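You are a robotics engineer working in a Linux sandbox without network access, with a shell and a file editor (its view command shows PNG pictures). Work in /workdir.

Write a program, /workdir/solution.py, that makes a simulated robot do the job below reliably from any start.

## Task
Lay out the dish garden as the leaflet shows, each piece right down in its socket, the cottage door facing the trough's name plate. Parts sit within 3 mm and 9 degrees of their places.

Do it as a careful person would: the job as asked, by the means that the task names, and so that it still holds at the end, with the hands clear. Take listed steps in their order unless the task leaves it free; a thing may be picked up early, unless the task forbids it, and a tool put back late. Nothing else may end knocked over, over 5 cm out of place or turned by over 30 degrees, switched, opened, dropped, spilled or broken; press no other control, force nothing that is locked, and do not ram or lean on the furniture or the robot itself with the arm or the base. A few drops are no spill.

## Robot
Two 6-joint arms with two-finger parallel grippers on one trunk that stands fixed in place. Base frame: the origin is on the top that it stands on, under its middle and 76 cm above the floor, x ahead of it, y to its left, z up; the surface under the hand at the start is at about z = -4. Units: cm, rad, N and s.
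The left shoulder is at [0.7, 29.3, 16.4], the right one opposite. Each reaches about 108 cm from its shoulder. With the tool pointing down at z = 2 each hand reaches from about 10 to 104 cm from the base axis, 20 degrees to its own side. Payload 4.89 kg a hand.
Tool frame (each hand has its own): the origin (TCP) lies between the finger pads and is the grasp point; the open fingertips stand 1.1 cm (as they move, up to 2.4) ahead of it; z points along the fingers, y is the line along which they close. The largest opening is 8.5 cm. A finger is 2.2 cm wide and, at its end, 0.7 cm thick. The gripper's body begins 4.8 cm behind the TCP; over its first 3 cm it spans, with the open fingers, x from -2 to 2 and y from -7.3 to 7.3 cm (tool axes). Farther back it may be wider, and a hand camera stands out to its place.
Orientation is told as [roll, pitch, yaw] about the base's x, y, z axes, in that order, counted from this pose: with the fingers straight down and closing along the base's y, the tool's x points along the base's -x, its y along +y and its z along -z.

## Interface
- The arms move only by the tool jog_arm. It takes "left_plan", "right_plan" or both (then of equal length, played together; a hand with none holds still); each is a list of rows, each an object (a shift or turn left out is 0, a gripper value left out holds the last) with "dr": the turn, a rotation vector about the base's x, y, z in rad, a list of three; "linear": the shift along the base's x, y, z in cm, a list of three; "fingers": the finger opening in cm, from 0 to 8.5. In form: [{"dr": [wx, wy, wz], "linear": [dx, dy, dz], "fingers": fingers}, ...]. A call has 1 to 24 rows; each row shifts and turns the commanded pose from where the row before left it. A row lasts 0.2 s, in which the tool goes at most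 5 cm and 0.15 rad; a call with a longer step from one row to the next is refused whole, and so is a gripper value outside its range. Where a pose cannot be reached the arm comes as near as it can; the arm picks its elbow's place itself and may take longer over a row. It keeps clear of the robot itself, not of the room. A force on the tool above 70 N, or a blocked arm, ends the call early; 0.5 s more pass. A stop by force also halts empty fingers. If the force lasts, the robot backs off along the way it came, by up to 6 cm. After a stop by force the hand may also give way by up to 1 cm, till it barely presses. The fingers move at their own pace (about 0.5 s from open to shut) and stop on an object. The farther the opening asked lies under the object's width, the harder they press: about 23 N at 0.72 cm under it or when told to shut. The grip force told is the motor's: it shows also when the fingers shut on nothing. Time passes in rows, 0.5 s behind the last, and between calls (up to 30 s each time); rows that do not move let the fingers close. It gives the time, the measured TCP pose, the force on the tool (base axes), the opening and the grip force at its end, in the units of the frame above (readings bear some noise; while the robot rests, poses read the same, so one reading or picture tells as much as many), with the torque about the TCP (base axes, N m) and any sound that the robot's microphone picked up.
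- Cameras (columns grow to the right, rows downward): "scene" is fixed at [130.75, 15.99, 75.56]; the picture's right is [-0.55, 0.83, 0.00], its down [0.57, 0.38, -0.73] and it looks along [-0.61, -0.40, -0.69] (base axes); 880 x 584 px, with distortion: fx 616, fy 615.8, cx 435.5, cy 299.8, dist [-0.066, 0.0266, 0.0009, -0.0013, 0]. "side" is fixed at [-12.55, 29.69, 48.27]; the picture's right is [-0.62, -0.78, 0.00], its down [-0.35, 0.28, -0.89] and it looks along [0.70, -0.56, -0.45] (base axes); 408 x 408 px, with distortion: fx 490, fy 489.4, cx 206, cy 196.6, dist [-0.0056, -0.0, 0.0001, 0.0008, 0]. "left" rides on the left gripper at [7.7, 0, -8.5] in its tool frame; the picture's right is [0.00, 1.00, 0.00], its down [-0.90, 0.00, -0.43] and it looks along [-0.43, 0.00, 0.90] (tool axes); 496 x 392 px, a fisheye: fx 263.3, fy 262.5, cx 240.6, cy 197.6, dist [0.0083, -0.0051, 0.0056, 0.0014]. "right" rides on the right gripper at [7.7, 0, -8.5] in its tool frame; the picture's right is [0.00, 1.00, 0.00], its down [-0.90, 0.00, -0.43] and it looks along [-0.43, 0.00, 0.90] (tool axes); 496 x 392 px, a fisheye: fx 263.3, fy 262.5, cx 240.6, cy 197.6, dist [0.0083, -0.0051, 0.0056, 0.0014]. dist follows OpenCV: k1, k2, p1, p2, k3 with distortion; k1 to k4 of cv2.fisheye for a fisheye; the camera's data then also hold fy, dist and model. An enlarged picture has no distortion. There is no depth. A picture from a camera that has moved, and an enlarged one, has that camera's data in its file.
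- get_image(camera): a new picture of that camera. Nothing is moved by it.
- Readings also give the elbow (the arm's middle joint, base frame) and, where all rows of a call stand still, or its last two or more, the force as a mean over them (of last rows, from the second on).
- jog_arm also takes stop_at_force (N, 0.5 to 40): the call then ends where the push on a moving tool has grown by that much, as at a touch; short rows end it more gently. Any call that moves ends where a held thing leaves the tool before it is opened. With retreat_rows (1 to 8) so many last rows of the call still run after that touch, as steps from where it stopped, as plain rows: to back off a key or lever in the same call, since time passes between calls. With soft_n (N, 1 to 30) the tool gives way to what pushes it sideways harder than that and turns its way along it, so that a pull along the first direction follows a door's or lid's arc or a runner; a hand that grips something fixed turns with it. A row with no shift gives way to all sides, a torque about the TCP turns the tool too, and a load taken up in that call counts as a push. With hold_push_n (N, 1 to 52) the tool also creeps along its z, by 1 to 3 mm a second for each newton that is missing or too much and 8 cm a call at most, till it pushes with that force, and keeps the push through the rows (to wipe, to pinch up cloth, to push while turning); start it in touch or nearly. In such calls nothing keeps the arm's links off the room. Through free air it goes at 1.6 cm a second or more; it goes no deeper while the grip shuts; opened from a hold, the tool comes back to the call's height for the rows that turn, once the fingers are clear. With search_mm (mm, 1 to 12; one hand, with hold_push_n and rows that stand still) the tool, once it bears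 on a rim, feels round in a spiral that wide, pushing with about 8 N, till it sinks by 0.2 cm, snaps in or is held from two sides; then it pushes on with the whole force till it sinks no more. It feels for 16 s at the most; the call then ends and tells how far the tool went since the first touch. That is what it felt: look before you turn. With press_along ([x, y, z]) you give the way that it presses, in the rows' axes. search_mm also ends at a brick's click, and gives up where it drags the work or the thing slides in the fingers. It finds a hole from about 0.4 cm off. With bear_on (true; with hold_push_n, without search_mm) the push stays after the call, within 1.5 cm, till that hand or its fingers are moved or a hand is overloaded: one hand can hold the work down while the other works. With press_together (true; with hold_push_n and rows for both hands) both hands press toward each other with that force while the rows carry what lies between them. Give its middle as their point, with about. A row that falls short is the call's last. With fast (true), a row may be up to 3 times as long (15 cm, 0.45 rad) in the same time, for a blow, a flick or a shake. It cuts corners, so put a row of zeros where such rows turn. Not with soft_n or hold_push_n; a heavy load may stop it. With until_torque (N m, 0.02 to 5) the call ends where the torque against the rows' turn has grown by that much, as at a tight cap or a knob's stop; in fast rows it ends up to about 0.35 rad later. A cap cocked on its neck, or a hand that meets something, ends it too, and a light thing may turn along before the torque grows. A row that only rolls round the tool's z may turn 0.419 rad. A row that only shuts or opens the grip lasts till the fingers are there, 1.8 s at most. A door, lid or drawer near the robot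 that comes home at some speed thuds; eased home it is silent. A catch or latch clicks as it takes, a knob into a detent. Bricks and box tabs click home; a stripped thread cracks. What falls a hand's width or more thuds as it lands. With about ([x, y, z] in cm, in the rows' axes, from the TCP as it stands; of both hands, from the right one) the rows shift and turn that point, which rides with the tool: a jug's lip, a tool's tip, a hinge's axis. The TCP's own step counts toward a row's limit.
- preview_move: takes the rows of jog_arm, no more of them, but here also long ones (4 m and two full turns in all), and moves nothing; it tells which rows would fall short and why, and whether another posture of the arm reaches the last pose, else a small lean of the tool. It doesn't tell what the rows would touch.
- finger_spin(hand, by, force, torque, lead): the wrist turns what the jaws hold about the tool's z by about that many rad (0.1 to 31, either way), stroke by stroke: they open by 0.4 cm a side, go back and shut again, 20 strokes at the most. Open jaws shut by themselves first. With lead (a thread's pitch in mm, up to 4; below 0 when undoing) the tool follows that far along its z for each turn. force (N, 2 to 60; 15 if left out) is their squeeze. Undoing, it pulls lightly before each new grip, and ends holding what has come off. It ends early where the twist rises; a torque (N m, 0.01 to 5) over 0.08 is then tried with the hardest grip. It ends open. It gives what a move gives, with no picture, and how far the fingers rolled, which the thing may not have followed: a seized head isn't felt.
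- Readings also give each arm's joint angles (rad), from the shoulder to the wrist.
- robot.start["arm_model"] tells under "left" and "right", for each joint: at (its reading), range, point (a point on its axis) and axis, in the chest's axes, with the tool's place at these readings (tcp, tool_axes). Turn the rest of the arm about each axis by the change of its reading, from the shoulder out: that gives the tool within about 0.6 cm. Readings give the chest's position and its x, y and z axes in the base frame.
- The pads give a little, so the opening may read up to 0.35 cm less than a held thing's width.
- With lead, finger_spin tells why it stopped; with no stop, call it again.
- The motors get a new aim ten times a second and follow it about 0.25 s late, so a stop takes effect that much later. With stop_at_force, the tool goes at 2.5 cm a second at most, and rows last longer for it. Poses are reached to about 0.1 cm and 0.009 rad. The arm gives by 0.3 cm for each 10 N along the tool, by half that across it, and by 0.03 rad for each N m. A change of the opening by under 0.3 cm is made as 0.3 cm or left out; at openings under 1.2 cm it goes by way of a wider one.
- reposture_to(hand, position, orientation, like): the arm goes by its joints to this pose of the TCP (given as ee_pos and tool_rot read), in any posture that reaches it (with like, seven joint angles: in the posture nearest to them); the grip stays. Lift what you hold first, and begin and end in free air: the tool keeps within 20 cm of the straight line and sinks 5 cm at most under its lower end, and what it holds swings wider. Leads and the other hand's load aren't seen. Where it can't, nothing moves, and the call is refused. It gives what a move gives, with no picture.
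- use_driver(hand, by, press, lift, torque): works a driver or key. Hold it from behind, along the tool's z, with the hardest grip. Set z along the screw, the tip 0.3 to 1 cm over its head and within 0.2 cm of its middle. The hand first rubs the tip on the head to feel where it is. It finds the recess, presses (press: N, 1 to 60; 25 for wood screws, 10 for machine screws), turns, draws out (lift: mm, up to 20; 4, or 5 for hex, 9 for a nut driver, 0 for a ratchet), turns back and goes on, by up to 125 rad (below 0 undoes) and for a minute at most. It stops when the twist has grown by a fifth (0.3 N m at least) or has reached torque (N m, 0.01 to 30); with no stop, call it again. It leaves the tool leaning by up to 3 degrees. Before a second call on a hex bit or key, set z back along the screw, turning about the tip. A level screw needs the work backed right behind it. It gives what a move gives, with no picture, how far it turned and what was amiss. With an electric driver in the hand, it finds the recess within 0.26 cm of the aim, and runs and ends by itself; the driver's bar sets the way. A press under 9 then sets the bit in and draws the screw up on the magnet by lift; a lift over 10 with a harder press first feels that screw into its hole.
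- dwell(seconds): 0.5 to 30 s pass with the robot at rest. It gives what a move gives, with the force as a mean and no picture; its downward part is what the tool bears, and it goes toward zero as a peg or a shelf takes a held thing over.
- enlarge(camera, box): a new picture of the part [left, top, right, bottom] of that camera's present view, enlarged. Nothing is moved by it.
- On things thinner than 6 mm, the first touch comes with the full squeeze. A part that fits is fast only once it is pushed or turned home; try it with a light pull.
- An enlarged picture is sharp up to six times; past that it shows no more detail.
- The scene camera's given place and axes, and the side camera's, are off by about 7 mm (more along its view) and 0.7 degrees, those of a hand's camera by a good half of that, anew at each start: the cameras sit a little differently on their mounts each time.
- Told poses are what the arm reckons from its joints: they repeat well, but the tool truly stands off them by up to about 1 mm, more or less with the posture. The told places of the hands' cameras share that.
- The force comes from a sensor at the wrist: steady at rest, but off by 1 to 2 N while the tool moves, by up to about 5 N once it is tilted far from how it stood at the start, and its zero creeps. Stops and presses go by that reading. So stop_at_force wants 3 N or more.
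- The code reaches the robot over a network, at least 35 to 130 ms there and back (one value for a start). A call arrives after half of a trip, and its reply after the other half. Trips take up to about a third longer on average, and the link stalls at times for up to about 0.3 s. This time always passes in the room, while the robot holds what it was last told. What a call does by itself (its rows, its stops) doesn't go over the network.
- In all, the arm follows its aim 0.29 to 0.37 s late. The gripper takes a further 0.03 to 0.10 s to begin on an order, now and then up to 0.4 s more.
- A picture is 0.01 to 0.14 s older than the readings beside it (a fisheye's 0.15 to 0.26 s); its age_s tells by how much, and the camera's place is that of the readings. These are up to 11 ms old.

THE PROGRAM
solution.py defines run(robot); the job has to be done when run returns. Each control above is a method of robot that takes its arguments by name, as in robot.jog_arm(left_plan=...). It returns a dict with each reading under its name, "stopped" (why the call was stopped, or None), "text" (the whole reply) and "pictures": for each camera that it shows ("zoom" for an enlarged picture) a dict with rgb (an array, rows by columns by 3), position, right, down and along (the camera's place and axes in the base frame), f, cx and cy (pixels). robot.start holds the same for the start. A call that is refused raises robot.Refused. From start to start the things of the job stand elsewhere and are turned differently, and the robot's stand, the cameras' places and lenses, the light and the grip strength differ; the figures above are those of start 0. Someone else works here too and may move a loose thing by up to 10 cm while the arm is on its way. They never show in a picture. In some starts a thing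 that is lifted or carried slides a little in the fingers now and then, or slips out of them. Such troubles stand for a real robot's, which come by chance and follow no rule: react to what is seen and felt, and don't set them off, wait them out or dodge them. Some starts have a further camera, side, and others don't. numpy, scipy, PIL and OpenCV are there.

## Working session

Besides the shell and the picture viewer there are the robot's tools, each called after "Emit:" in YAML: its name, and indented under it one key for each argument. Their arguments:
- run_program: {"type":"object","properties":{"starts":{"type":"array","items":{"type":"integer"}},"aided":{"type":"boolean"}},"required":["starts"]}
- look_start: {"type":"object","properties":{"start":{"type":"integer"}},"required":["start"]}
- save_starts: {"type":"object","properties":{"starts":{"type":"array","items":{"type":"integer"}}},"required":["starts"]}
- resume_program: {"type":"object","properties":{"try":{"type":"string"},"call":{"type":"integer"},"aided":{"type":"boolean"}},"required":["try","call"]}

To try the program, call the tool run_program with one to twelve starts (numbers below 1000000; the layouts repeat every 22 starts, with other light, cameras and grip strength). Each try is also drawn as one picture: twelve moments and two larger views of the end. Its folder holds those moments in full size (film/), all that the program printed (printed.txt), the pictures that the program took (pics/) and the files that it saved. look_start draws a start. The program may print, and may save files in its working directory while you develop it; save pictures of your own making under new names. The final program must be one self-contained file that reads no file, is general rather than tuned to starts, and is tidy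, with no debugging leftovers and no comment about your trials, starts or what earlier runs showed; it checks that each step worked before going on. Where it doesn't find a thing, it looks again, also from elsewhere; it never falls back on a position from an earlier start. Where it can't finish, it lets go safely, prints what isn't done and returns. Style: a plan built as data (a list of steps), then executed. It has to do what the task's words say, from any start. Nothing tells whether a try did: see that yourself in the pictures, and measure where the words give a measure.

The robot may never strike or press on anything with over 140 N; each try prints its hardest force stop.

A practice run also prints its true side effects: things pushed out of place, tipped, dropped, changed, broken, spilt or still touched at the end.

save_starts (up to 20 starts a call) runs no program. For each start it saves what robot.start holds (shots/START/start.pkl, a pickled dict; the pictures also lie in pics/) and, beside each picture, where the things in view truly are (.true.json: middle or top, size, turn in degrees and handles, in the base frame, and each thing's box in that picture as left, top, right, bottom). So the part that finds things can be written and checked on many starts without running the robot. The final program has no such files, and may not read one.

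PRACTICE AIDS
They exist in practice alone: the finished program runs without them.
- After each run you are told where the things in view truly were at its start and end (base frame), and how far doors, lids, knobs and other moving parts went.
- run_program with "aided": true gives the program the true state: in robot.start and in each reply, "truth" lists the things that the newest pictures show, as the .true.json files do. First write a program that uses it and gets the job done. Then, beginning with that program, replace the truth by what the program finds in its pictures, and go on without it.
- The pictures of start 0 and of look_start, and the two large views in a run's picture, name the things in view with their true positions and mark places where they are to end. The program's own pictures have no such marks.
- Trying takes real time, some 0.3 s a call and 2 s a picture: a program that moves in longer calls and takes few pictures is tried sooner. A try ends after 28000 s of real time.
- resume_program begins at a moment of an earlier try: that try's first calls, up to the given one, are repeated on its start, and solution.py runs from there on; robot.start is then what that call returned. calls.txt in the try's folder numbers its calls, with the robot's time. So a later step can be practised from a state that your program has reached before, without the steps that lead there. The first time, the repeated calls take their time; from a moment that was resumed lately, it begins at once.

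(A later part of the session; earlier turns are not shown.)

```bash
cd /workdir && cat src/i_finding.py src/j_moves.py
```

```text
# ---------------------------------------------------------------- finding pieces

Finding = namedtuple("Finding", "quality frame standing")
UNSEEN = Finding(0.0, None, False)
SURE, LIKELY = 0.75, 0.55
HALF_TURN = pose(rotation=spin(np.pi * Z))


def tilt_of(frame):
    return angle_between(frame[..., :3, 2], Z)


def standing_on(level, frame):
    """A prior: the piece stands upright at this level, near this pose."""
    def prior(other):
        return np.r_[other[:2, 2] / 0.004, (other[2, 3] - level) / 0.04, other[:2, 3] - frame[:2, 3]]
    return prior


def best_of(findings):
    return max([UNSEEN, *findings], key=lambda finding: finding.quality)


def facing(shape, frame, views):
    """How much better the colours suit this pose than the one half a turn on, over the cm2 where they differ."""
    total = 0.0
    for view in views:
        patch = Patch(view, carry(frame, shape.middle), shape.radius + 0.5, 0.1)
        (depths, ours), (_, theirs) = (patch.paints(shape, turned[:3, :3]) for turned in (frame, frame @ HALF_TURN))
        cells = (ours != theirs) & (np.minimum(ours, theirs) > LEAVES) & (patch.open_range > depths - 0.2)
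        if cells.any():
            (a, peak_a), (b, peak_b) = (paint_density(patch.colours[cells], paints[cells]) for paints in (ours, theirs))
            total += np.log((a / peak_a + 0.01) / (b / peak_b + 0.01)).sum() * patch.cell ** 2
    return total


class Search:
    """Looks in some views for a piece of a kind whose middle is within `span` of a spot."""

    def __init__(self, kind, views, spot, span, trough):
        self.kind, self.shape, self.views, self.trough = kind, kind.shape, views, trough
        steps = np.arange(-span, span + 1e-6, 0.2)
        places = spot + np.stack(np.meshgrid(steps, steps, np.arange(-2.1, 2.2, 0.3)), axis=-1).reshape(-1, 3)
        self.places = places[distance_to(IMPASSABLE, carry(inv(trough), places), 1.0) > 0.2]
        self.heights = self.places[:, 2] - ground_under(trough, self.places)
        self.patches = [Patch(view, spot, self.shape.radius + 2.0 + span, 0.2) for view in views]
        self.worths = [min(np.sqrt(view.sharpness(spot) / 40), 1) for view in views]
        size = len(self.patches[0].shown) - len(self.patches[0].grid(self.shape.radius + 0.5)) + 1
        self.lookups = [np.clip(np.round(patch.cells(self.places)).astype(int) + size // 2, 0, size - 1) @ [1, size]
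                        for patch in self.patches]

    def placed(self, rotation, count=None):
        """The score and pose of the best place for this rotation, by the paints in the first `count` views."""
        if not len(self.places):
            return -1.0, None
        agreed = counted = 0.0
        for patch, worth, lookup in zip(self.patches[:count], self.worths, self.lookups):
            score, share = patch.scores(self.shape, rotation)
            agreed, counted = agreed + (worth * score * share).ravel()[lookup], counted + (worth * share).ravel()[lookup]
        gap = np.abs(self.heights + ((self.kind.body.corners - self.shape.middle) @ rotation[2]).min())
        scores = agreed / np.maximum(counted, 0.3) - 0.08 * np.minimum(gap, 1.5)
        best = scores.argmax()
        return scores[best], pose(self.places[best] - rotation @ self.shape.middle, rotation)

    def rough(self, rotations, count):
        if len(rotations) > 100:
            rotations = sorted(rotations, key=lambda rotation: -self.placed(rotation, 1)[0])[:60]
        found = sorted((self.placed(rotation) for rotation in rotations), key=lambda entry: -entry[0])
        return [frame for score, frame in found[:count] if score > max(0.25, found[0][0] - 0.2)]

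    def settle(self, frame, standing):
        """What comes of fitting the piece's edges, starting at this pose."""
        level = min((TABLE_Z, BOARD_Z, MOSS_Z), key=lambda z: abs(z - frame[2, 3]))
        prior = standing_on(level, frame) if standing else near(frame, 0.4, 0.3, about=self.shape.middle)
        fit = refine(self.shape, Fit(frame, np.zeros((len(self.views), 3))), self.views, prior, (0.5, 0.3, 0.15))
        if self.kind.repeats == 1 and facing(self.shape, fit.frame, self.views) < 0:
            fit = fit._replace(frame=fit.frame @ HALF_TURN)
        sunk = -distance_to(IMPASSABLE, carry(inv(self.trough) @ fit.frame, self.kind.body.corners), 1.0).min()
        doubt = 0.3 * max(sunk - 0.4, 0) + (0 if standing else 0.04 + 0.015 * tilt_of(fit.frame))
        return Finding(quality(self.shape, fit, self.views) - doubt, fit.frame, standing)

    def standing(self):
        return best_of(self.settle(frame, True) for frame in self.rough(self.kind.upright(), 2))

    def around(self, frame):
        """The best finding that starts from about this pose's rotation, or from one that looks alike."""
        turned = [self.placed((frame @ turn)[:3, :3])[1] for turn in [np.eye(4)] + self.kind.look_alikes()]
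        return best_of(self.settle(start, False) for start in turned if start is not None)

    def upright_or_leaning(self):
        standing = self.standing()
        return best_of([standing, self.settle(standing.frame, False)]) if standing.quality > 0 else standing

    def tumbled(self):
        frames = self.rough(np.concatenate([self.kind.upright(), self.kind.tumbled()]), 6)
        best = best_of(self.settle(frame, False) for frame in frames)
        return best_of([best, self.around(best.frame)]) if best.quality > 0.35 else best


def marked_spots(view, marks, trough):
    """For each of these paints, the places on the table where the view shows a patch of it, with its strength."""
    cell = 0.3
    points = carry(trough, level_grid((TABLE_X[0] - 3, TABLE_X[1]), (TABLE_Y[0], TABLE_Y[1] + 2), 0, cell))
    points[..., 2] = ground_under(trough, points) + 1.6
    shown = view.shows(points) & (distance_to(IMPASSABLE[3:], carry(inv(trough), points), 2.0) > 0.9)
    if not shown.any():
        return {}
    colours = view.colours(view.sample(view.project(points)[0], 0.2 * np.median(view.sharpness(points[shown]))))
    spots = {}
    for mark in marks:
        like = np.float32(likeness(colours, mark) * shown)
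        blobs = cv2.GaussianBlur(like, (0, 0), 0.7 / cell) - cv2.GaussianBlur(like, (0, 0), 2.5 / cell)
        peaks = (blobs > 0.12) & (blobs >= cv2.dilate(blobs, np.ones((15, 15), np.uint8)))
        spots[mark] = list(zip(blobs[peaks], points[peaks]))
    return spots


def views_of(views, spot, count=2):
    """The views that show a spot best, each from another place."""
    probes = spot + 1.5 * np.vstack([np.eye(3), -np.eye(3)[:2], np.zeros(3)])
    ranked = sorted(((view.shows(probes).mean() ** 2 * np.sqrt(view.sharpness(spot)), index)
                     for index, view in enumerate(views)), reverse=True)
    chosen = []
    for worth, index in ranked:
        sight = views[index].eye[:3, 3] - spot
        if worth > 0.4 and all(angle_between(sight, other.eye[:3, 3] - spot) > 0.1 for other in chosen):
            chosen.append(views[index])
    return chosen[:count]


@dataclass(eq=False)
class Piece:
    """A piece of the kit: its step in the plan, its pose where that is known, and how well it is known."""
    kind: Kind
    step: tuple = None
    frame: np.ndarray = None
    standing: bool = False
    studied: bool = False
    seated: bool = False
    false_spots: list = field(default_factory=list)

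    @property
    def middle(self):
        return carry(self.frame, self.kind.shape.middle)

    def found(self, finding, studied=False):
        self.frame, self.standing, self.studied, self.seated = finding.frame, finding.standing, studied, False


def in_the_way(pieces, but=None):
    return [(piece.kind.shape, piece.frame) for piece in pieces if piece.frame is not None and piece is not but]


def is_taken(pieces, point):
    return any(shape.distance(carry(inv(frame), point)) < 0.5 for shape, frame in in_the_way(pieces))


def discover(pieces, new_views, other_views, trough):
    """Looks through the new views for the pieces whose places aren't known, the surest first."""
    marks = {piece.kind.mark for piece in pieces if piece.frame is None}
    spots = {mark: [] for mark in marks}
    for view in new_views:
        for mark, found in marked_spots(view.behind(in_the_way(pieces)), marks, trough).items():
            spots[mark] += found
    for thorough, enough in ((False, SURE), (True, LIKELY)):
        views = [view.behind(in_the_way(pieces)) for view in new_views + other_views]
        offers = []
        for kind in dict.fromkeys(piece.kind for piece in pieces if piece.frame is None):
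            for spot in [spot for spot in distinct(spots[kind.mark]) if not is_taken(pieces, spot)][:8]:
                if chosen := views_of(views, spot):
                    search = Search(kind, chosen, spot, 2.6, trough)
                    offers.append((best_of([search.standing(), search.tumbled() if thorough else UNSEEN]), kind))
        for finding, kind in sorted(offers, key=lambda offer: -offer[0].quality):
            piece = next((piece for piece in pieces if piece.kind is kind and piece.frame is None), None)
            if piece and finding.quality > enough:
                middle = carry(finding.frame, kind.shape.middle)
                disproved = finding.quality < SURE and any(np.linalg.norm(middle - spot) < 2 for spot in piece.false_spots)
                if not disproved and not is_taken(pieces, middle):
                    piece.found(finding)
                    note("found", piece, finding)  #DBG


def distinct(spots):
    """The spots by falling strength, without those that lie by a stronger one."""
    kept = []
    for _, spot in sorted(spots, key=lambda entry: -entry[0]):
        if all(np.linalg.norm(spot - other) > 2.2 for other in kept):
            kept.append(spot)
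    return kept
# ---------------------------------------------------------------- choosing how to take a piece and where to put it

# `take` is the tool's pose at the piece, `put` its pose where the piece is set down. A move's `purpose` is
# to seat the piece, to stage it on the open table for a better hold, or to fetch it there by any pinch.
Move = namedtuple("Move", "cost side pinch take put postures purpose")
NO_MOVE = Move(np.inf, *[None] * 6)
Reach = namedtuple("Reach", "costs low high")
STAGE_AIMS = [(-14, 25), (-30, 26), (2, 25)]
GOOD_MOVE, STAGING_COST, FETCHING_COST = 4.0, 1.5, 5.0


def top_of(solid):
    return solid.frame[2, 3] + np.abs(solid.frame[2, :3]) @ solid.half


def ceiling_at(space, point):
    """The height above which a hand or its load is free to travel near a point."""
    tops = [top_of(solid) for solid in space.tall if np.linalg.norm((solid.frame[:3, 3] - point)[:2]) < 8]
    return max([CLUTTER_TOP] + tops) + MARGIN + 0.2


def raised(space, tools, balls):
    """Tool poses lifted straight up, till these balls that ride on the tool are free to travel."""
    lowest = (carry(tools, balls[:, :3])[..., 2] - balls[:, 3]).min(-1)
    ceiling = ceiling_at(space, tools.reshape(-1, 4, 4)[0, :3, 3])
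    return shifted(tools, np.maximum(ceiling - lowest, 2.0)[..., None] * Z)


def squared(kind, frame):
    """The frame of a round piece turned about its own axis so that its y is level."""
    if kind.repeats or tilt_of(frame) < 0.01:
        return frame
    return frame @ pose(rotation=spin(np.arctan2(frame[2, 1], frame[2, 0]) * Z))


def shortfall(room, least, enough):
    """A cost that is 0 from `enough` on, grows to 1 at `least`, and is infinite below."""
    return np.where(room < least, np.inf, np.clip((enough - room) / (enough - least), 0, 1))


def cheapest(moves):
    return min([NO_MOVE, *moves], key=lambda move: move.cost)


class Planner:
    """Weighs all holds of both hands on a kind of piece, at poses where it is or might be put."""

    def __init__(self, space, kind, others):
        self.space, self.kind, self.others = space, kind, others
        self.ground = placed(BENCH, space.trough)
        self.things = space.furniture() + [
            solid for other in others for drop in (0, 1.5) for solid in placed(other.kind.bulk, shifted(other.frame, -drop * Z))]
        self.known = {}

    def reaches(self, frame):
        """For each pinch and hand, the cost and the joints of every hold in every like position of the piece."""
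        key = frame.tobytes()
            self.known[key] = [self._reach(frame, holds) for holds in self.kind.holds]

    def _reach(self, frame, holds):
        tools = (frame @ self.kind.same @ holds.tools[:, None]).reshape(-1, 4, 4)
        middle, pinch = carry(frame, self.kind.body.middle), holds.pinch
        tilts = angle_between(tools[:, :3, 2], -Z)
        sight = unit(carry(tools, CAMERA_IN_TOOL[:3, 3]) - middle)
        costs = np.where(tilts < 75 * DEG, 0.4 * tilts ** 2 + 0.25 * sight[:, 2] ** 2 + np.abs(tools[:, 2, 1]), np.inf)
        high = raised(self.space, tools, coarse_hand_balls(pinch.span))
        clear = ceiling_at(self.space, middle) - carry(frame, self.kind.shape.corners)[:, 2].min()
        high[:, 2, 3] = np.maximum(high[:, 2, 3], tools[:, 2, 3] + clear)
        joints = {side: self._joints(side, tools, high, np.isfinite(costs)) for side in SIDES}
        costs[np.isnan(joints["left"][0, :, 0]) & np.isnan(joints["right"][0, :, 0])] = np.inf
        corners = np.array([[x, sign * (pinch.width / 2 + y), fingertip(pinch.width), 0]
                            for x in (-PAD_HALF, PAD_HALF) for y in (0, 0.6) for sign in (-1, 1)])
        hand = np.vstack([hand_balls(pinch.span), LINK_BALLS[4]])
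        for solids, balls, least, enough in ((self.ground, corners, 0.12, 0.4), (self.ground, hand, 0.12, 0.4),
                                             (self.things, hand, 0.25, 1.2)):
            live = np.flatnonzero(np.isfinite(costs))
            solids = [solid for solid in solids if distance_to([solid], middle, 30.0) < 30]
            gaps = distance_to(solids, carry(tools[live], balls[:, :3]), 6.0) - balls[:, 3]
            costs[live] += 0.5 * shortfall(gaps.min(1), least, enough)
        shape = (len(holds.tools), len(self.kind.same))
        return {side: Reach((costs + self._arm_costs(side, q, np.isfinite(costs))).reshape(shape),
                            *np.nan_to_num(q).reshape(2, *shape, 6)) for side, q in joints.items()}

    @staticmethod
    def _joints(side, low, high, wanted):
        """The joints at the low and the high poses; not a number where the arm can't go from one to the other."""
        joints = np.full((2, len(low), 6), np.nan)
        (below, low_ok), (above, high_ok) = joints_for(side, low[wanted]), joints_for(side, high[wanted])
        good = low_ok & high_ok & (joint_distance(below, above) < 50) & (np.minimum(wrist_reach(below), wrist_reach(above)) > 9)
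        joints[:, np.flatnonzero(wanted)[good]] = below[good], above[good]
        return joints

    def _arm_costs(self, side, joints, wanted):
        costs = np.where(wanted & np.isfinite(joints[0, :, 0]), 0, np.inf)
        for postures, least in zip(joints, (-MARGIN, 0)):
            live = np.flatnonzero(np.isfinite(costs))
            if len(live):
                q = postures[live]
                room = self.space.link_room(side, q)
                costs[live] += (0.2 * shortfall(room, least, 3.0) + 1.5 * np.maximum(-room, 0)
                                + 0.3 * shortfall(np.minimum(q - JOINT_LOW, JOINT_HIGH - q).min(1), 0, 0.25))
        return costs

    def hop(self, start, end, purpose):
        """The cheapest move of the piece from one pose to another."""
        moves, same = [], self.kind.same
        for holds, here, there in zip(self.kind.holds, self.reaches(start), self.reaches(end)):
            for side in SIDES:
                first, second, rows = here[side], there[side], np.arange(len(holds.tools))
                taking = first.costs + joint_distance(first.high, self.space.postures[side]) / 300
                i = taking.argmin(1)
                leaving = second.costs + joint_distance(second.high, first.high[rows, i][:, None]) / 300
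                j = leaving.argmin(1)
                costs = holds.costs + taking[rows, i] + leaving[rows, j]
                k = costs.argmin()
                postures = np.array([first.high[k, i[k]], first.low[k, i[k]], second.high[k, j[k]], second.low[k, j[k]]])
                moves.append(Move(costs[k], side, holds.pinch, start @ same[i[k]] @ holds.tools[k],
                                  end @ same[j[k]] @ holds.tools[k], postures, purpose))
        return cheapest(moves)

    @cached_property
    def stage_spots(self):
        """Free spots on the open table, where a piece can be set down to be taken anew."""
        offsets = level_grid((-6, 6), (-2, 8), 0, 2.0).reshape(-1, 3)
        grids = [carry(self.space.trough, offsets + [*aim, TABLE_Z]) for aim in STAGE_AIMS]
        return [grid[np.argmax(distance_to(self.things, grid + 1.5 * Z, 8.0) - 0.05 * np.linalg.norm(offsets, axis=1))]
                for grid in grids]

    def stagings(self, spot, upright):
        """Poses in which the piece stands, or lies, at a spot."""
        if upright:
            turns = spin(np.outer(np.arange(0, 180, 45) * DEG if self.kind.repeats else [0], Z))
        else:
            sides = spin(np.pi / 2 * Y) @ spin(np.outer([0, np.pi / 2] if self.kind.repeats in (1, 2) else [0], Z))
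            turns = (spin(np.outer(np.arange(0, 360, 45) * DEG, Z))[:, None] @ sides).reshape(-1, 3, 3)
        return [pose(spot - (self.kind.body.corners @ turn[2]).min() * Z, turn) for turn in turns]

    def way(self, start, goal, lying=True):
        """The first move of the cheapest way to the goal, by way of lying and standing on the open table if need be."""
        best = self.hop(start, goal, "seat")
        for upright in (True, False)[:1 + lying]:
            for spot in self.stage_spots:
                if best.cost < (GOOD_MOVE if best.purpose == "seat" else 2 * GOOD_MOVE + STAGING_COST):
                    return best
                for stage in self.stagings(spot, upright):
                    move = self.hop(start, stage, "stage")
                    if move.cost < best.cost:
                        onward = self.hop(stage, goal, "seat") if upright else self.way(stage, goal, False)
                        best = cheapest([best, move._replace(cost=move.cost + STAGING_COST + onward.cost)])
        return best

    def fetch(self, frame):
        """A move that pinches the piece from any side, however it lies, and takes it to the open table."""
        corners = carry(frame, self.kind.body.corners)
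        middle = np.array([*carry(frame, self.kind.body.middle)[:2], corners[:, 2].min()])
        spread = np.linalg.norm(carry(frame, self.kind.shape.corners)[:, :2] - middle[:2], axis=1).max()
        lump = Lump(np.ptp(self.kind.body.corners, axis=0).min(), np.ptp(corners[:, 2]), min(2 * spread + 0.6, WIDEST))
        planner = Planner(self.space, lump, self.others)
        move = cheapest(planner.hop(pose(middle, spin(turn * DEG * Z)), pose(self.stage_spots[0]), "fetch") for turn in (0, 5, 10))
        return move._replace(cost=move.cost + FETCHING_COST + GOOD_MOVE)

    def best(self, frame, goal):
        move = self.way(squared(self.kind, frame), goal)
        for turn in (5, 10):
            if move.cost > 2 * GOOD_MOVE + STAGING_COST and not self.kind.repeats and tilt_of(frame) < 0.1:
                move = cheapest([move, self.way(frame @ pose(rotation=spin(turn * DEG * Z)), goal, False)])
        return move if move.side else self.fetch(frame)
```

```bash
cd /workdir && cat src/k_rig.py src/l_plan.py src/m_job.py dev/tail.py
```

```text
# ---------------------------------------------------------------- moving and looking

class Setback(Exception):
    """Something did not go as it should; the message says what."""


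ROW_SHIFT, ROW_TURN, CALL_ROWS = 4.6, 0.135, 24
STILL = {"linear": [0, 0, 0]}


def steps_between(tools):
    """For each step from one pose to the next, the share of a row's limits that it takes."""
    turns = turn_of(tools[1:, :3, :3] @ np.swapaxes(tools[:-1, :3, :3], 1, 2))
    shifts = np.diff(tools[:, :3, 3], axis=0)
    return np.maximum(np.linalg.norm(shifts, axis=1) / ROW_SHIFT, np.linalg.norm(turns, axis=1) / ROW_TURN)


class Rig:
    """The robot's controls, in terms of poses, joint paths and views."""

    def __init__(self, robot):
        self.robot, self.space = robot, Space(np.eye(4))
        self.cameras = {name: Camera(name, 0.06 if name in SIDES else 0.2) for name in robot.start["pictures"]}
        self.take(robot.start)

    def take(self, reading):
        self.reading = reading
        for side in SIDES:
            self.space.postures[side] = np.delete(reading[side + "_joint angles"], 2)

    def tool(self, side):
        axes = Rotation.from_euler("xyz", self.reading[side + "_tool_rot"]).as_matrix()
        return pose(self.reading[side + "_ee_pos"], axes @ TOOL_DOWN)

    def opening(self, side):
        return self.reading[side + "_opening"]

    def jog(self, side, rows, **options):
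        """Plays rows; tells whether they ran to their end."""
        try:
            self.take(self.robot.jog_arm(**{side + "_plan": rows}, **options))
        except self.robot.Refused as refusal:
            raise Setback(f"a move was refused: {refusal}") from None
        if any("out of reach" in key for key in self.reading):
            raise Setback("a pose was out of reach")
        return not self.reading["stopped"]

    def play(self, side, tools, opening=None, **options):
        """Goes through these poses, a row each, and settles; tells whether it got to the end."""
        tools = np.concatenate([tools, tools[-1:]])
        for first in range(0, len(tools), CALL_ROWS):
            batch = [self.tool(side), *tools[first:first + CALL_ROWS]]
            rows = [{"linear": (b[:3, 3] - a[:3, 3]).tolist(), "dr": turn_of(b[:3, :3] @ a[:3, :3].T).tolist()}
                    for a, b in zip(batch, batch[1:])]
            if opening is not None:
                rows[0]["fingers"] = float(opening)
            if not self.jog(side, rows, **options):
                return False
        return True

    def line(self, side, goal, pace):
        start = self.tool(side)
        distance, angle = apart(start, goal)
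        count = int(max(distance / pace, angle / min(ROW_TURN, pace / 12))) + 1
        return between(start, goal, np.arange(1, count + 1) / count)

    def glide(self, side, goal, pace=2.0):
        """Goes straight to a pose, by `pace` cm a row."""
        if not self.play(side, self.line(side, goal, pace)):
            raise Setback(self.reading["stopped"])

    def feel(self, side, goal, pace, force):
        """Goes straight toward a pose, till the tool is pushed by that force; tells whether it got there."""
        return self.play(side, self.line(side, goal, pace), stop_at_force=force)

    def grip(self, side, opening):
        self.jog(side, [{"fingers": float(np.clip(opening, 0, WIDEST))}, STILL])

    def follow(self, side, path, opening=None):
        """Follows a joint path, more slowly where there is little room."""
        tools = []
        for a, b in zip(path, path[1:]):
            q = np.linspace(a, b, 2 + int(joint_distance(a, b) / 0.5))
            pace = np.clip(0.4 + self.space.travel_room(side, q[1:]) / 4, 0.4, 1)
            rows = np.r_[0, np.cumsum(steps_between(tool_at(side, q)) / pace)]
            shares = np.interp(np.linspace(0, rows[-1], 2 + int(rows[-1]))[1:], rows, np.linspace(0, 1, len(q)))
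            tools += list(tool_at(side, a + np.r_[shares, 1][:, None] * (b - a)))
        if not self.play(side, np.array(tools[:-1]), opening):
            raise Setback(self.reading["stopped"])

    def travel(self, side, posture, opening=None, effort=400):
        """Goes round all obstacles to a posture; tells whether there was a way."""
        path = self.space.route(side, posture, effort)
        if path:
            self.follow(side, path, opening)
        return bool(path)

    def raw_pixels(self, name, points):
        """Where points lie in a camera's own, distorted picture."""
        lens = self.robot.start["pictures"][name]
        told = self.tool(name) @ CAMERA_IN_TOOL if name in SIDES else View.of(None, lens).told
        local = carry(inv(told @ self.cameras[name].mount), points)
        angle = angle_between(local, Z)[..., None]
        square = np.tan(np.minimum(angle, 1.0)) ** 2
        out = angle if name in SIDES else np.sqrt(square) * (1 + lens["dist"][0] * square + lens["dist"][1] * square ** 2)
        return unit(local[..., :2]) * out * lens["f"] + [lens["cx"], lens["cy"]]

    def look(self, name, points=None):
        """An enlarged view of these points, or of all that the camera sees; None where they are out of its sight."""
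        size = np.array(self.robot.start["pictures"][name]["rgb"].shape[1::-1])
        low, high = np.zeros(2), size - 1
        if points is not None:
            pixels = self.raw_pixels(name, points)
            middle, half = (pixels.max(0) + pixels.min(0)) / 2, np.maximum(np.ptp(pixels, axis=0), size.max() / 6) / 2
            low, high = np.maximum(middle - half, low), np.minimum(middle + half, high)
            if np.any(high - low < np.minimum(half, size / 2)):
                return None
        picture = self.robot.enlarge(camera=name, box=[int(edge) for edge in (*low, *high)])["pictures"]["zoom"]
        blockers = [(shape, self.space.trough) for shape in SCREENS]
        for side in SIDES:
            blockers += arm_blockers(side, self.space.postures[side], self.tool(side), self.opening(side), side == name)
        return View.of(self.cameras[name], picture, blockers)


def around(spot, radius):
    """Points that span a ball."""
    return spot + radius * unit([[i, j, k] for i in (-1, 0, 1) for j in (-1, 0, 1) for k in (-1, 0, 1)])


def direction(azimuth, elevation):
    return spin(azimuth * DEG * Z) @ spin(-elevation * DEG * Y) @ X
# ---------------------------------------------------------------- the plan

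# A step seats a piece on the trough or on another piece: where its foot comes to be, in the frame of what it
# goes on, and how deep it goes in. The trough's y points to the name plate, as the cottage's does to its door.
Step = namedtuple("Step", "piece on foot depth")
PLAN = [
    Step("echeveria", "trough", (-10.8, -5.6, -1.0), 1.6),
    Step("nerve plant", "trough", (-6.0, -5.5, -1.0), 1.6),
    Step("fern", "trough", (2.0, -5.5, -1.0), 1.6),
    Step("cottage", "trough", (8.7, -4.5, -0.45), 1.05),
    Step("cottage roof", "cottage", (0, 0, 3.5), 0.7),
    Step("chimney", "cottage roof", (-1.2, 0, 1.3), 2.0),
    Step("beehive", "trough", (-10.6, 0, -0.57), 1.17),
    Step("bridge", "trough", (-2.8, 1.2, -0.8), 1.4),
    Step("well", "trough", (4.7, 1.7, -0.3), 0.9),
    Step("yellow toadstool", "trough", (-5.6, 6.2, -0.55), 1.15),
    Step("red toadstool", "trough", (11.0, 1.4, -0.55), 1.15),
    Step("fence", "trough", (3.8, 6.6, -0.9), 1.5),
    Step("fence", "trough", (10.0, 6.6, -0.9), 1.5),
    Step("lantern post", "trough", (-10.1, 5.8, -0.6), 1.2),
    Step("firebox", "lantern post", (0, 0, 3.6), 0.7),
    Step("lantern roof", "firebox", (0, 0, 1.8), 0.6),
]
# ---------------------------------------------------------------- the job

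ATTEMPTS = 8
TROUGH_SIGHTS = {"left": [(150, 80), (90, 50), (180, 50), (30, 60)], "right": [(150, 45), (90, 55), (0, 70), (180, 80)]}
SURVEY_SPOTS = [(-46, -19), (-52, -3), (-48, 15), (-30, -9), (-28, 14), (-8, 17), (0, -3), (12, 17), (26, 10), (26, -7),
                (19, -19), (-45, 32), (-20, 32), (5, 32), (25, 32), (-46, -31), (22, -31)]


class Gardener:
    """Finds the pieces and seats them."""

    def __init__(self, robot):
        self.rig = Rig(robot)
        self.space = self.rig.space
        self.pieces = [Piece(KINDS[step.piece], step) for step in PLAN]
        self.side = "left"
        self.held = None

    # ---- getting about

    def use(self, side):
        """Makes this the working arm; the other one goes to rest."""
        if side != self.side:
            self.go(RESTS[self.side])
            self.side = side

    def go(self, posture, opening=None):
        self.space.tall = [solid for piece in self.others() for solid in placed(piece.kind.bulk, piece.frame)
                           if top_of(solid) > CLUTTER_TOP]
        if not self.rig.travel(self.side, posture, opening):
            raise Setback(f"the {self.side} arm found no way")

    def others(self, but=None):
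        return [piece for piece in self.pieces if piece.frame is not None and piece is not but and piece is not self.held]

    def unfold(self):
        """Brings the right elbow forward under the wall bracket."""
        lift = self.space.postures["right"][1]
        for first in np.argsort(np.abs(ELBOW_GATE[:, 1] - lift)) if lift < -0.08 else ():
            if path := self.space.route("right", ELBOW_GATE[first], effort=30):
                return self.rig.follow("right", path + list(ELBOW_GATE[first + 1:]))

    # ---- looking

    def look(self, name, spot, radius):
        view = self.rig.look(name, around(spot, radius))
        return [view] if view else []

    def look_from(self, spot, radius, sight, distance, sides=None):
        """A list with a hand camera's view of a spot from about that direction; empty where no arm gets there."""
        for side in sides or (self.side, mate_of(self.side)):
            for posture in islice(viewing_postures(self.space, side, spot, sight, distance), 3):
                self.use(side)
                if self.rig.travel(side, posture, effort=100):
                    return self.look(side, spot, radius)
        return []

    def look_over_table(self):
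        """Enlarged scene views that together cover the table."""
        views = [self.rig.look("scene", carry(self.space.trough, [[x + a, y, z] for a in (-18, 18) for y in (-26, 22) for z in (-4, 3)]))
                 for x in (-45, -17, 14)]
        return [view for view in views if view]

    def find_the_trough(self):
        """Finds the trough, and by its rings how the cameras sit."""
        for name in ["scene", *self.rig.cameras]:
            if (trough := find_trough(replace(self.rig.look(name), blockers=[]))) is not None:
                break
        else:
            raise Setback("the trough is nowhere in sight")
        self.space.trough[:] = trough
        views = []
        for side in ("left", "right"):
            self.use(side)
            if side == "right":
                self.unfold()
            for sight in TROUGH_SIGHTS[side]:
                views += self.look_from(self.space.trough[:3, 3], 16, direction(*sight), 32, [side])
            self.go(RESTS[side])
            if side == "left":
                views += self.look("scene", self.space.trough[:3, 3], 18)
            trough = calibrate(self.space.trough.copy(), views)
            self.space.trough[:] = trough
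            note("trough", trough[:3, 3], yaw_of(trough), [c.mount[:3, 3] for c in self.rig.cameras.values()])  #DBG

    def survey(self, wanted, last_seen=None):
        """Looks for the pieces that are missing, with the scene camera and then with the hands, till these are found."""
        trough = self.space.trough
        spots = list(carry(trough, [[*spot, TABLE_Z + 2] for spot in SURVEY_SPOTS]))
        if last_seen is not None:
            spots = sorted([last_seen] + spots, key=lambda spot: np.linalg.norm(spot - last_seen))
            discover(self.pieces, self.look_from(spots.pop(0), 14, direction(120, 65), 32), [], trough)
        if any(piece.frame is None for piece in wanted):
            wide = self.look_over_table()
            discover(self.pieces, wide, [], trough)
        for spot in spots:
            if all(piece.frame is not None for piece in wanted):
                return
            discover(self.pieces, self.look_from(spot, 14, direction(120, 55), 32), wide, trough)

    def close_views(self, piece, names, spot, span=1.0):
        views = [view for name in names for view in self.look(name, spot, piece.kind.shape.radius + span)]
        return [view.behind(in_the_way(self.others(piece))) for view in views]

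    def study(self, piece):
        """Looks at a piece from two sides, to tell how it lies; forgets its place if it isn't there."""
        spot, radius = piece.middle, piece.kind.shape.radius + 2.5
        outward = yaw_of(swing(X, (spot - self.space.trough[:3, 3] + [10, 30, 0]) * [1, 1, 0])) / DEG
        views = self.look("scene", spot, radius)
        eyes = []
        for azimuth, elevation in ((outward, 70), (outward + 50, 35), (outward - 50, 35), (outward + 120, 40), (outward - 120, 40)):
            if len(eyes) < 2:
                eyes += self.look_from(spot, radius, direction(azimuth, elevation), 22)
        views = [view.behind(in_the_way(self.others(piece))) for view in eyes + views]
        finding = UNSEEN
        if views:
            search = Search(piece.kind, views, spot, 2.0, self.space.trough)
            finding = best_of([search.standing(), search.tumbled()])
        note("study", piece, finding, views=views)  #DBG
        if finding.quality < LIKELY:
            piece.false_spots.append(spot)
            finding = UNSEEN
        piece.found(finding, studied=True)

    def locate(self, piece, last_seen=None):
        """Makes sure that a piece's pose is known well enough to choose a hold."""
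        for _ in range(4):
            if piece.frame is None:
                self.survey([piece], last_seen)
                if piece.frame is None:
                    break
            if piece.standing or piece.studied:
                return
            last_seen = piece.middle
            self.study(piece)
        if piece.frame is None:
            raise Setback("it is nowhere in sight")

    def confirm(self, piece):
        """Checks a piece's pose from the hand that is about to take it; tells whether it still holds."""
        views = self.close_views(piece, [self.side, "scene"], piece.middle, 1.5)
        if not views:
            return piece.studied
        if piece.standing:
            finding = Search(piece.kind, views, piece.middle, 1.4, self.space.trough).upright_or_leaning()
            note("confirm", piece, finding, views=views)  #DBG
            good = finding.standing and finding.quality > (LIKELY if piece.studied else 0.7)
            if good:
                piece.frame = finding.frame
        else:
            agreed, count = agreement(piece.kind.shape, piece.frame, views[0])
            fit = refine(piece.kind.shape, Fit(piece.frame, np.zeros((len(views), 3))), views,
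                         near(piece.frame, 0.05, 0.02, about=piece.kind.shape.middle), (0.3, 0.15))
            finding = Finding(quality(piece.kind.shape, fit, views), fit.frame, False)
            note("confirm", piece, finding, agreed, count, views=views)  #DBG
            good = count < 0.2 or finding.quality > 0.5
            if good:
                piece.frame = fit.frame
        if not good:
            piece.standing = piece.studied = False
        return good

    # ---- handling

    def support_of(self, piece):
        return next((other for other in self.pieces if other.kind.name == piece.step.on), None)

    def place_of(self, piece):
        support = self.support_of(piece)
        base = support.frame if support else self.space.trough
        return pose(carry(base, piece.step.foot), spin(yaw_of(self.space.trough) * Z))

    def approach(self, piece):
        """Chooses a move and brings the hand over the piece; gives None if the piece isn't as it seemed."""
        planner = Planner(self.space, piece.kind, self.others(piece))
        for looked in (False, True):
            move = planner.best(piece.frame, self.place_of(piece))
            if not move.side:
                if piece.studied:
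                    raise Setback("no hand can take it where it lies")
                piece.standing = False
                return None
            note("move", piece, move)  #DBG
            self.use(move.side)
            self.space.riding[move.side] = coarse_hand_balls(move.pinch.span)
            self.go(move.postures[0], move.pinch.span)
            if not looked and not self.confirm(piece):
                return None
        return move

    def pick(self, piece, move):
        """Takes the piece and lifts it; gives its pose in the tool's frame."""
        rig, side, width = self.rig, self.side, move.pinch.width
        if not rig.feel(side, move.take, 0.5, 8) and apart(rig.tool(side), move.take)[0] > 0.4:
            raise Setback("the hand met something on its way down")
        rig.glide(side, move.take, 0.3)
        rig.grip(side, width - 1.0)
        note("gripped", rig.opening(side), width)  #DBG
        grip = inv(rig.tool(side)) @ piece.frame
        if rig.opening(side) < max(width - 0.6, 0.15):
            raise Setback("the fingers closed on nothing")
        self.held = piece
        ball = [*carry(grip, piece.kind.shape.middle), piece.kind.shape.radius - 0.6]
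        self.space.riding[side] = np.vstack([coarse_hand_balls(width), ball])
        rig.glide(side, shifted(rig.tool(side), 1.8 * Z), 0.5)
        rig.glide(side, tool_at(side, move.postures[0])[0])
        return grip

    def sight_in(self, piece, grip, goal):
        """Measures the piece in the hand, and its place, in the same views."""
        tool, shape = self.rig.tool(self.side), piece.kind.shape
        frame = tool @ grip
        views = self.close_views(piece, [self.side, "scene"], carry(frame, [0, 0, 1]), 2.5)
        prior = near(frame, np.array([0.15, 0.05, 0.15]), np.array([0.015, 0.06, 0.03]), tool[:3, :3], shape.middle)
        slacks = [0.02 if view.camera.name == self.side else view.camera.slack for view in views]
        fit = refine(shape, Fit(frame, np.zeros((len(views), 3))), views, prior, slacks=slacks)
        held = quality(shape, fit, views)
        support = self.support_of(piece)
        base_shape, base = (support.kind.shape, support.frame) if support else (RINGS, self.space.trough)
        view = replace(views[0], blockers=[b for b in views[0].blockers if b[1] is not base]).behind([(shape, fit.frame)])
        seen = refine(base_shape, Fit(base, np.zeros((1, 3))), [view],
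                      near(base, np.array([0.12, 0.12, 0.05]), 0.002), (0.3, 0.15, 0.1), [0.01])
        note("sight", piece, Finding(held, fit.frame, False), "in hand", fit.frame[:3, 3] - frame[:3, 3], apart(fit.frame, frame)[1] / DEG, "base", (seen.frame @ inv(base) @ goal - goal)[:3, 3], views=views, extra=(base_shape, seen.frame, view))  #DBG
        return inv(tool) @ fit.frame, seen.frame @ inv(base) @ goal

    def insert(self, piece, grip, goal):
        rig, side, depth = self.rig, self.side, piece.step.depth
        if not rig.feel(side, shifted(goal, (depth + 0.9) * Z) @ inv(grip), 0.5, 8):
            raise Setback("the piece met something on its way down")
        grip, goal = self.sight_in(piece, grip, goal)
        aim = goal @ inv(grip)
        rig.glide(side, shifted(aim, (depth + 0.4) * Z), 0.3)
        rig.glide(side, shifted(aim, (depth + 0.3) * Z), 0.3)
        for force in (4, 8, 8):
            rig.feel(side, shifted(aim, -1.5 * Z), 0.12, force)
            note("touch", (rig.tool(side) - aim)[:3, 3], rig.reading[side + "_force"], rig.reading["stopped"])  #DBG
            short = rig.tool(side)[2, 3] - aim[2, 3]
            if short > depth - 0.45:
                rig.jog(side, [STILL] * 3, hold_push_n=12, search_mm=4, press_along=[0, 0, -1])
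                note("search", (rig.tool(side) - aim)[:3, 3], rig.reading[side + "_force"], rig.reading["text"][:600])  #DBG
        return grip

    def let_go(self, move, grip):
        rig, side, piece = self.rig, self.side, self.held
        piece.frame, self.held = rig.tool(side) @ grip, None
        rig.grip(side, move.pinch.span)
        self.rise()

    def rise(self):
        side = self.side
        self.space.riding[side] = coarse_hand_balls(self.rig.opening(side))
        self.space.tall = [solid for piece in self.others() for solid in placed(piece.kind.bulk, piece.frame)
                           if top_of(solid) > CLUTTER_TOP]
        self.rig.glide(side, raised(self.space, self.rig.tool(side), self.space.riding[side]), 1.5)

    def check(self, piece, goal):
        """Looks whether a piece that has been let go sits in its place."""
        shape = piece.kind.shape
        views = self.close_views(piece, [self.side, "scene"], carry(goal, shape.middle))
        support = self.support_of(piece)
        fit = refine(shape, Fit(piece.frame, np.zeros((len(views), 3))), views, near(piece.frame, 0.3, 0.1))
        note("check", piece, Finding(quality(shape, fit, views), fit.frame, False), "off", (fit.frame - goal)[:3, 3], views=views)  #DBG
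        piece.frame, piece.seated = fit.frame, True

    def handle(self, piece):
        """Takes a piece to its place, or a step nearer to it."""
        self.locate(piece)
        move = self.approach(piece)
        if not move:
            return
        start = piece.frame
        grip = self.pick(piece, move)
        self.go(move.postures[2])
        goal = move.put @ inv(move.take) @ start
        if move.purpose == "seat":
            grip = self.insert(piece, grip, goal)
            self.let_go(move, grip)
            self.check(piece, goal)
        else:
            self.rig.feel(self.side, shifted(goal, 0.7 * Z) @ inv(grip), 0.5, 5)
            self.rig.feel(self.side, shifted(goal, -0.5 * Z) @ inv(grip), 0.12, 4)
            self.let_go(move, grip)
            piece.standing, piece.studied = tilt_of(goal) < 0.1, False

    def seat(self, piece):
        for _ in range(ATTEMPTS):
            try:
                self.handle(piece)
            except Setback as setback:
                note("SETBACK", piece, setback, self.rig.reading["text"][:500])  #DBG
                self.rig.grip(self.side, self.rig.opening(self.side) + 1.2)
                self.held, piece.standing, piece.studied = None, False, False
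                self.rise()
            if piece.seated:
                return


def run(robot):
    gardener = Gardener(robot)
    gardener.find_the_trough()
    gardener.survey(gardener.pieces)
    for piece in gardener.pieces:
        gardener.seat(piece)
    gardener.go(RESTS[gardener.side])


# ---- development logging
import time as _time, pickle as _pickle, traceback as _tb, os as _os
np.set_printoptions(precision=2, suppress=True, linewidth=200)
_S = dict(out=None, rig=None, truth={}, n=0, t0=_time.time())
_TN = {'plug echeveria': 'echeveria', 'plug nerve plant': 'nerve plant', 'plug fern': 'fern', 'cottage chimney': 'chimney', 'straw beehive': 'beehive', 'garden bridge': 'bridge', 'wishing well': 'well', 'picket fence': 'fence', 'lantern firebox': 'firebox', 'garden toadstool': 'toadstool'}


def _truth_of(piece, frame):
    c = [t for t in _S['truth'].get('things', []) if _TN.get(t['name'], t['name']) == piece.kind.name or t['name'] == 'garden toadstool' and 'toad' in piece.kind.name]
    if not c or frame is None:
        return ''
    t = min(c, key=lambda t: np.linalg.norm(t['centre'] - carry(frame, piece.kind.shape.middle)))
    return f"| TRUE err {carry(frame, [0, 0, t['size'][2] / 2]) - t['centre']} tilt {t['tilt']} yaw {t['yaw']} foot {t['foot_top_z'][0]}"


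def _save(tag, views, shape, frame, extra):
    name = f"n{_S['n']:03d}_{tag}"
    ims = []
    for k, v in enumerate(views):
        im = v.rgb[..., ::-1].copy()
        for sh, fr, vv, col in [(shape, frame, v, (0, 255, 0))] + ([(*extra, (255, 0, 255))] if extra and k == 0 else []):
            if fr is not None:
                for p in visible_edges(sh, fr, vv, 0.15).pixels:
                    cv2.circle(im, tuple(np.round(p * 8).astype(int)), 7, col, -1, cv2.LINE_AA, 3)
        ims.append(cv2.resize(im, (int(im.shape[1] * 440 / im.shape[0]), 440), interpolation=cv2.INTER_AREA))
    if ims:
        cv2.imwrite(name + '.jpg', np.hstack(ims))
    names = {id(s): ('screen', i) for i, s in enumerate(SCREENS)}
    _pickle.dump(dict(frame=frame, trough=_S['rig'].space.trough, state={k: v for k, v in _S['rig'].reading.items() if k not in ('pictures', 'text', 'truth')},
                      pieces=[(p.kind.name, p.frame, p.seated) for p in _S['g'].pieces], truth=_S['truth'],
                      views=[dict(cam=v.camera.name, mount=v.camera.mount, cast=v.camera.cast, told=v.told, focal=v.focal, centre=v.centre,
                                  png=cv2.imencode('.jpg', v.rgb, [1, 95])[1], state=_S.get(id(v.rgb))) for v in views]), open(name + '.pkl', 'wb'))


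def note(*args, views=None, extra=None):
    out, piece, frame = [], None, None
    o = _S['rig'].space.trough[:3, 3]
    for a in args:
        if isinstance(a, Piece):
            piece = a
            out.append(a.kind.name)
        elif isinstance(a, Finding):
            frame = a.frame
            out.append(f"q {a.quality:.2f}" + (f" foot {frame[:3, 3] - o} tilt {tilt_of(frame) / DEG:.1f} yaw {yaw_of(frame) / DEG:.0f} {'S' if a.standing else ''}" if frame is not None else ''))
        elif isinstance(a, Move):
            out.append(f"{a.side} {a.purpose} w{a.pinch.width:.2f} cost {a.cost:.1f} tilts {angle_between(a.take[:3, 2], -Z) / DEG:.0f}/{angle_between(a.put[:3, 2], -Z) / DEG:.0f} cam {'up' if a.put[2, 0] > 0 else 'low'} tip-foot {carry(inv(piece.frame) @ a.take, [0, 0, fingertip(a.pinch.width)])}")
        else:
            out.append(f"{a:.2f}" if isinstance(a, float) else str(a))
    _S['n'] += 1
    print(f"{_S['n']:3d} t{_S['rig'].reading['clock']:.0f} c{_S['calls']}", *out, _truth_of(piece, frame) if piece else '', file=_S['out'], flush=True)
    if views:
        _save(args[0], views, piece.kind.shape, frame, extra)


class _Spy:
    def __init__(self, robot):
        self._robot = robot

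    def __getattr__(self, name):
        thing = getattr(self._robot, name)
        if name in ('start', 'Refused'):
            return thing

        def call(**k):
            _S['calls'] += 1
            r = thing(**k)
            if r.get('truth') and name == 'enlarge':
                t = r['truth']
                _S['truth'] = t if isinstance(t, dict) else dict(things=t)
            if name == 'enlarge':
                r['pictures']['zoom']['rgb'] = np.ascontiguousarray(r['pictures']['zoom']['rgb'])
                _S[id(r['pictures']['zoom']['rgb'])] = {k: v for k, v in _S['rig'].reading.items() if k.endswith(('pos', 'rot', 'opening', 'angles'))}
            odd = {k: v for k, v in r.items() if 'leant' in k or 'out of reach' in k or 'sound' in k}
            if name != 'enlarge' and (r.get('stopped') and 'stop_at_force' not in k or odd):
                print('   !', _S['calls'], r.get('stopped'), odd, file=_S['out'], flush=True)
            return r
        return call


_run, _init = run, Gardener.__init__


def _spy_init(self, robot):
    _init(self, robot)
    _S.update(rig=self.rig, g=self)


Gardener.__init__ = _spy_init


def run(robot):
    _S.update(out=open('out.txt', 'w'), calls=0)
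    try:
        _run(_Spy(robot))
    except Exception:
        print(_tb.format_exc(), file=_S['out'], flush=True)
        print('CRASH', _tb.format_exc()[-300:])
    note('end', 'cpu', _time.process_time(), 'real', _time.time() - _S['t0'], [p.kind.name for p in _S['g'].pieces if not p.seated])
```

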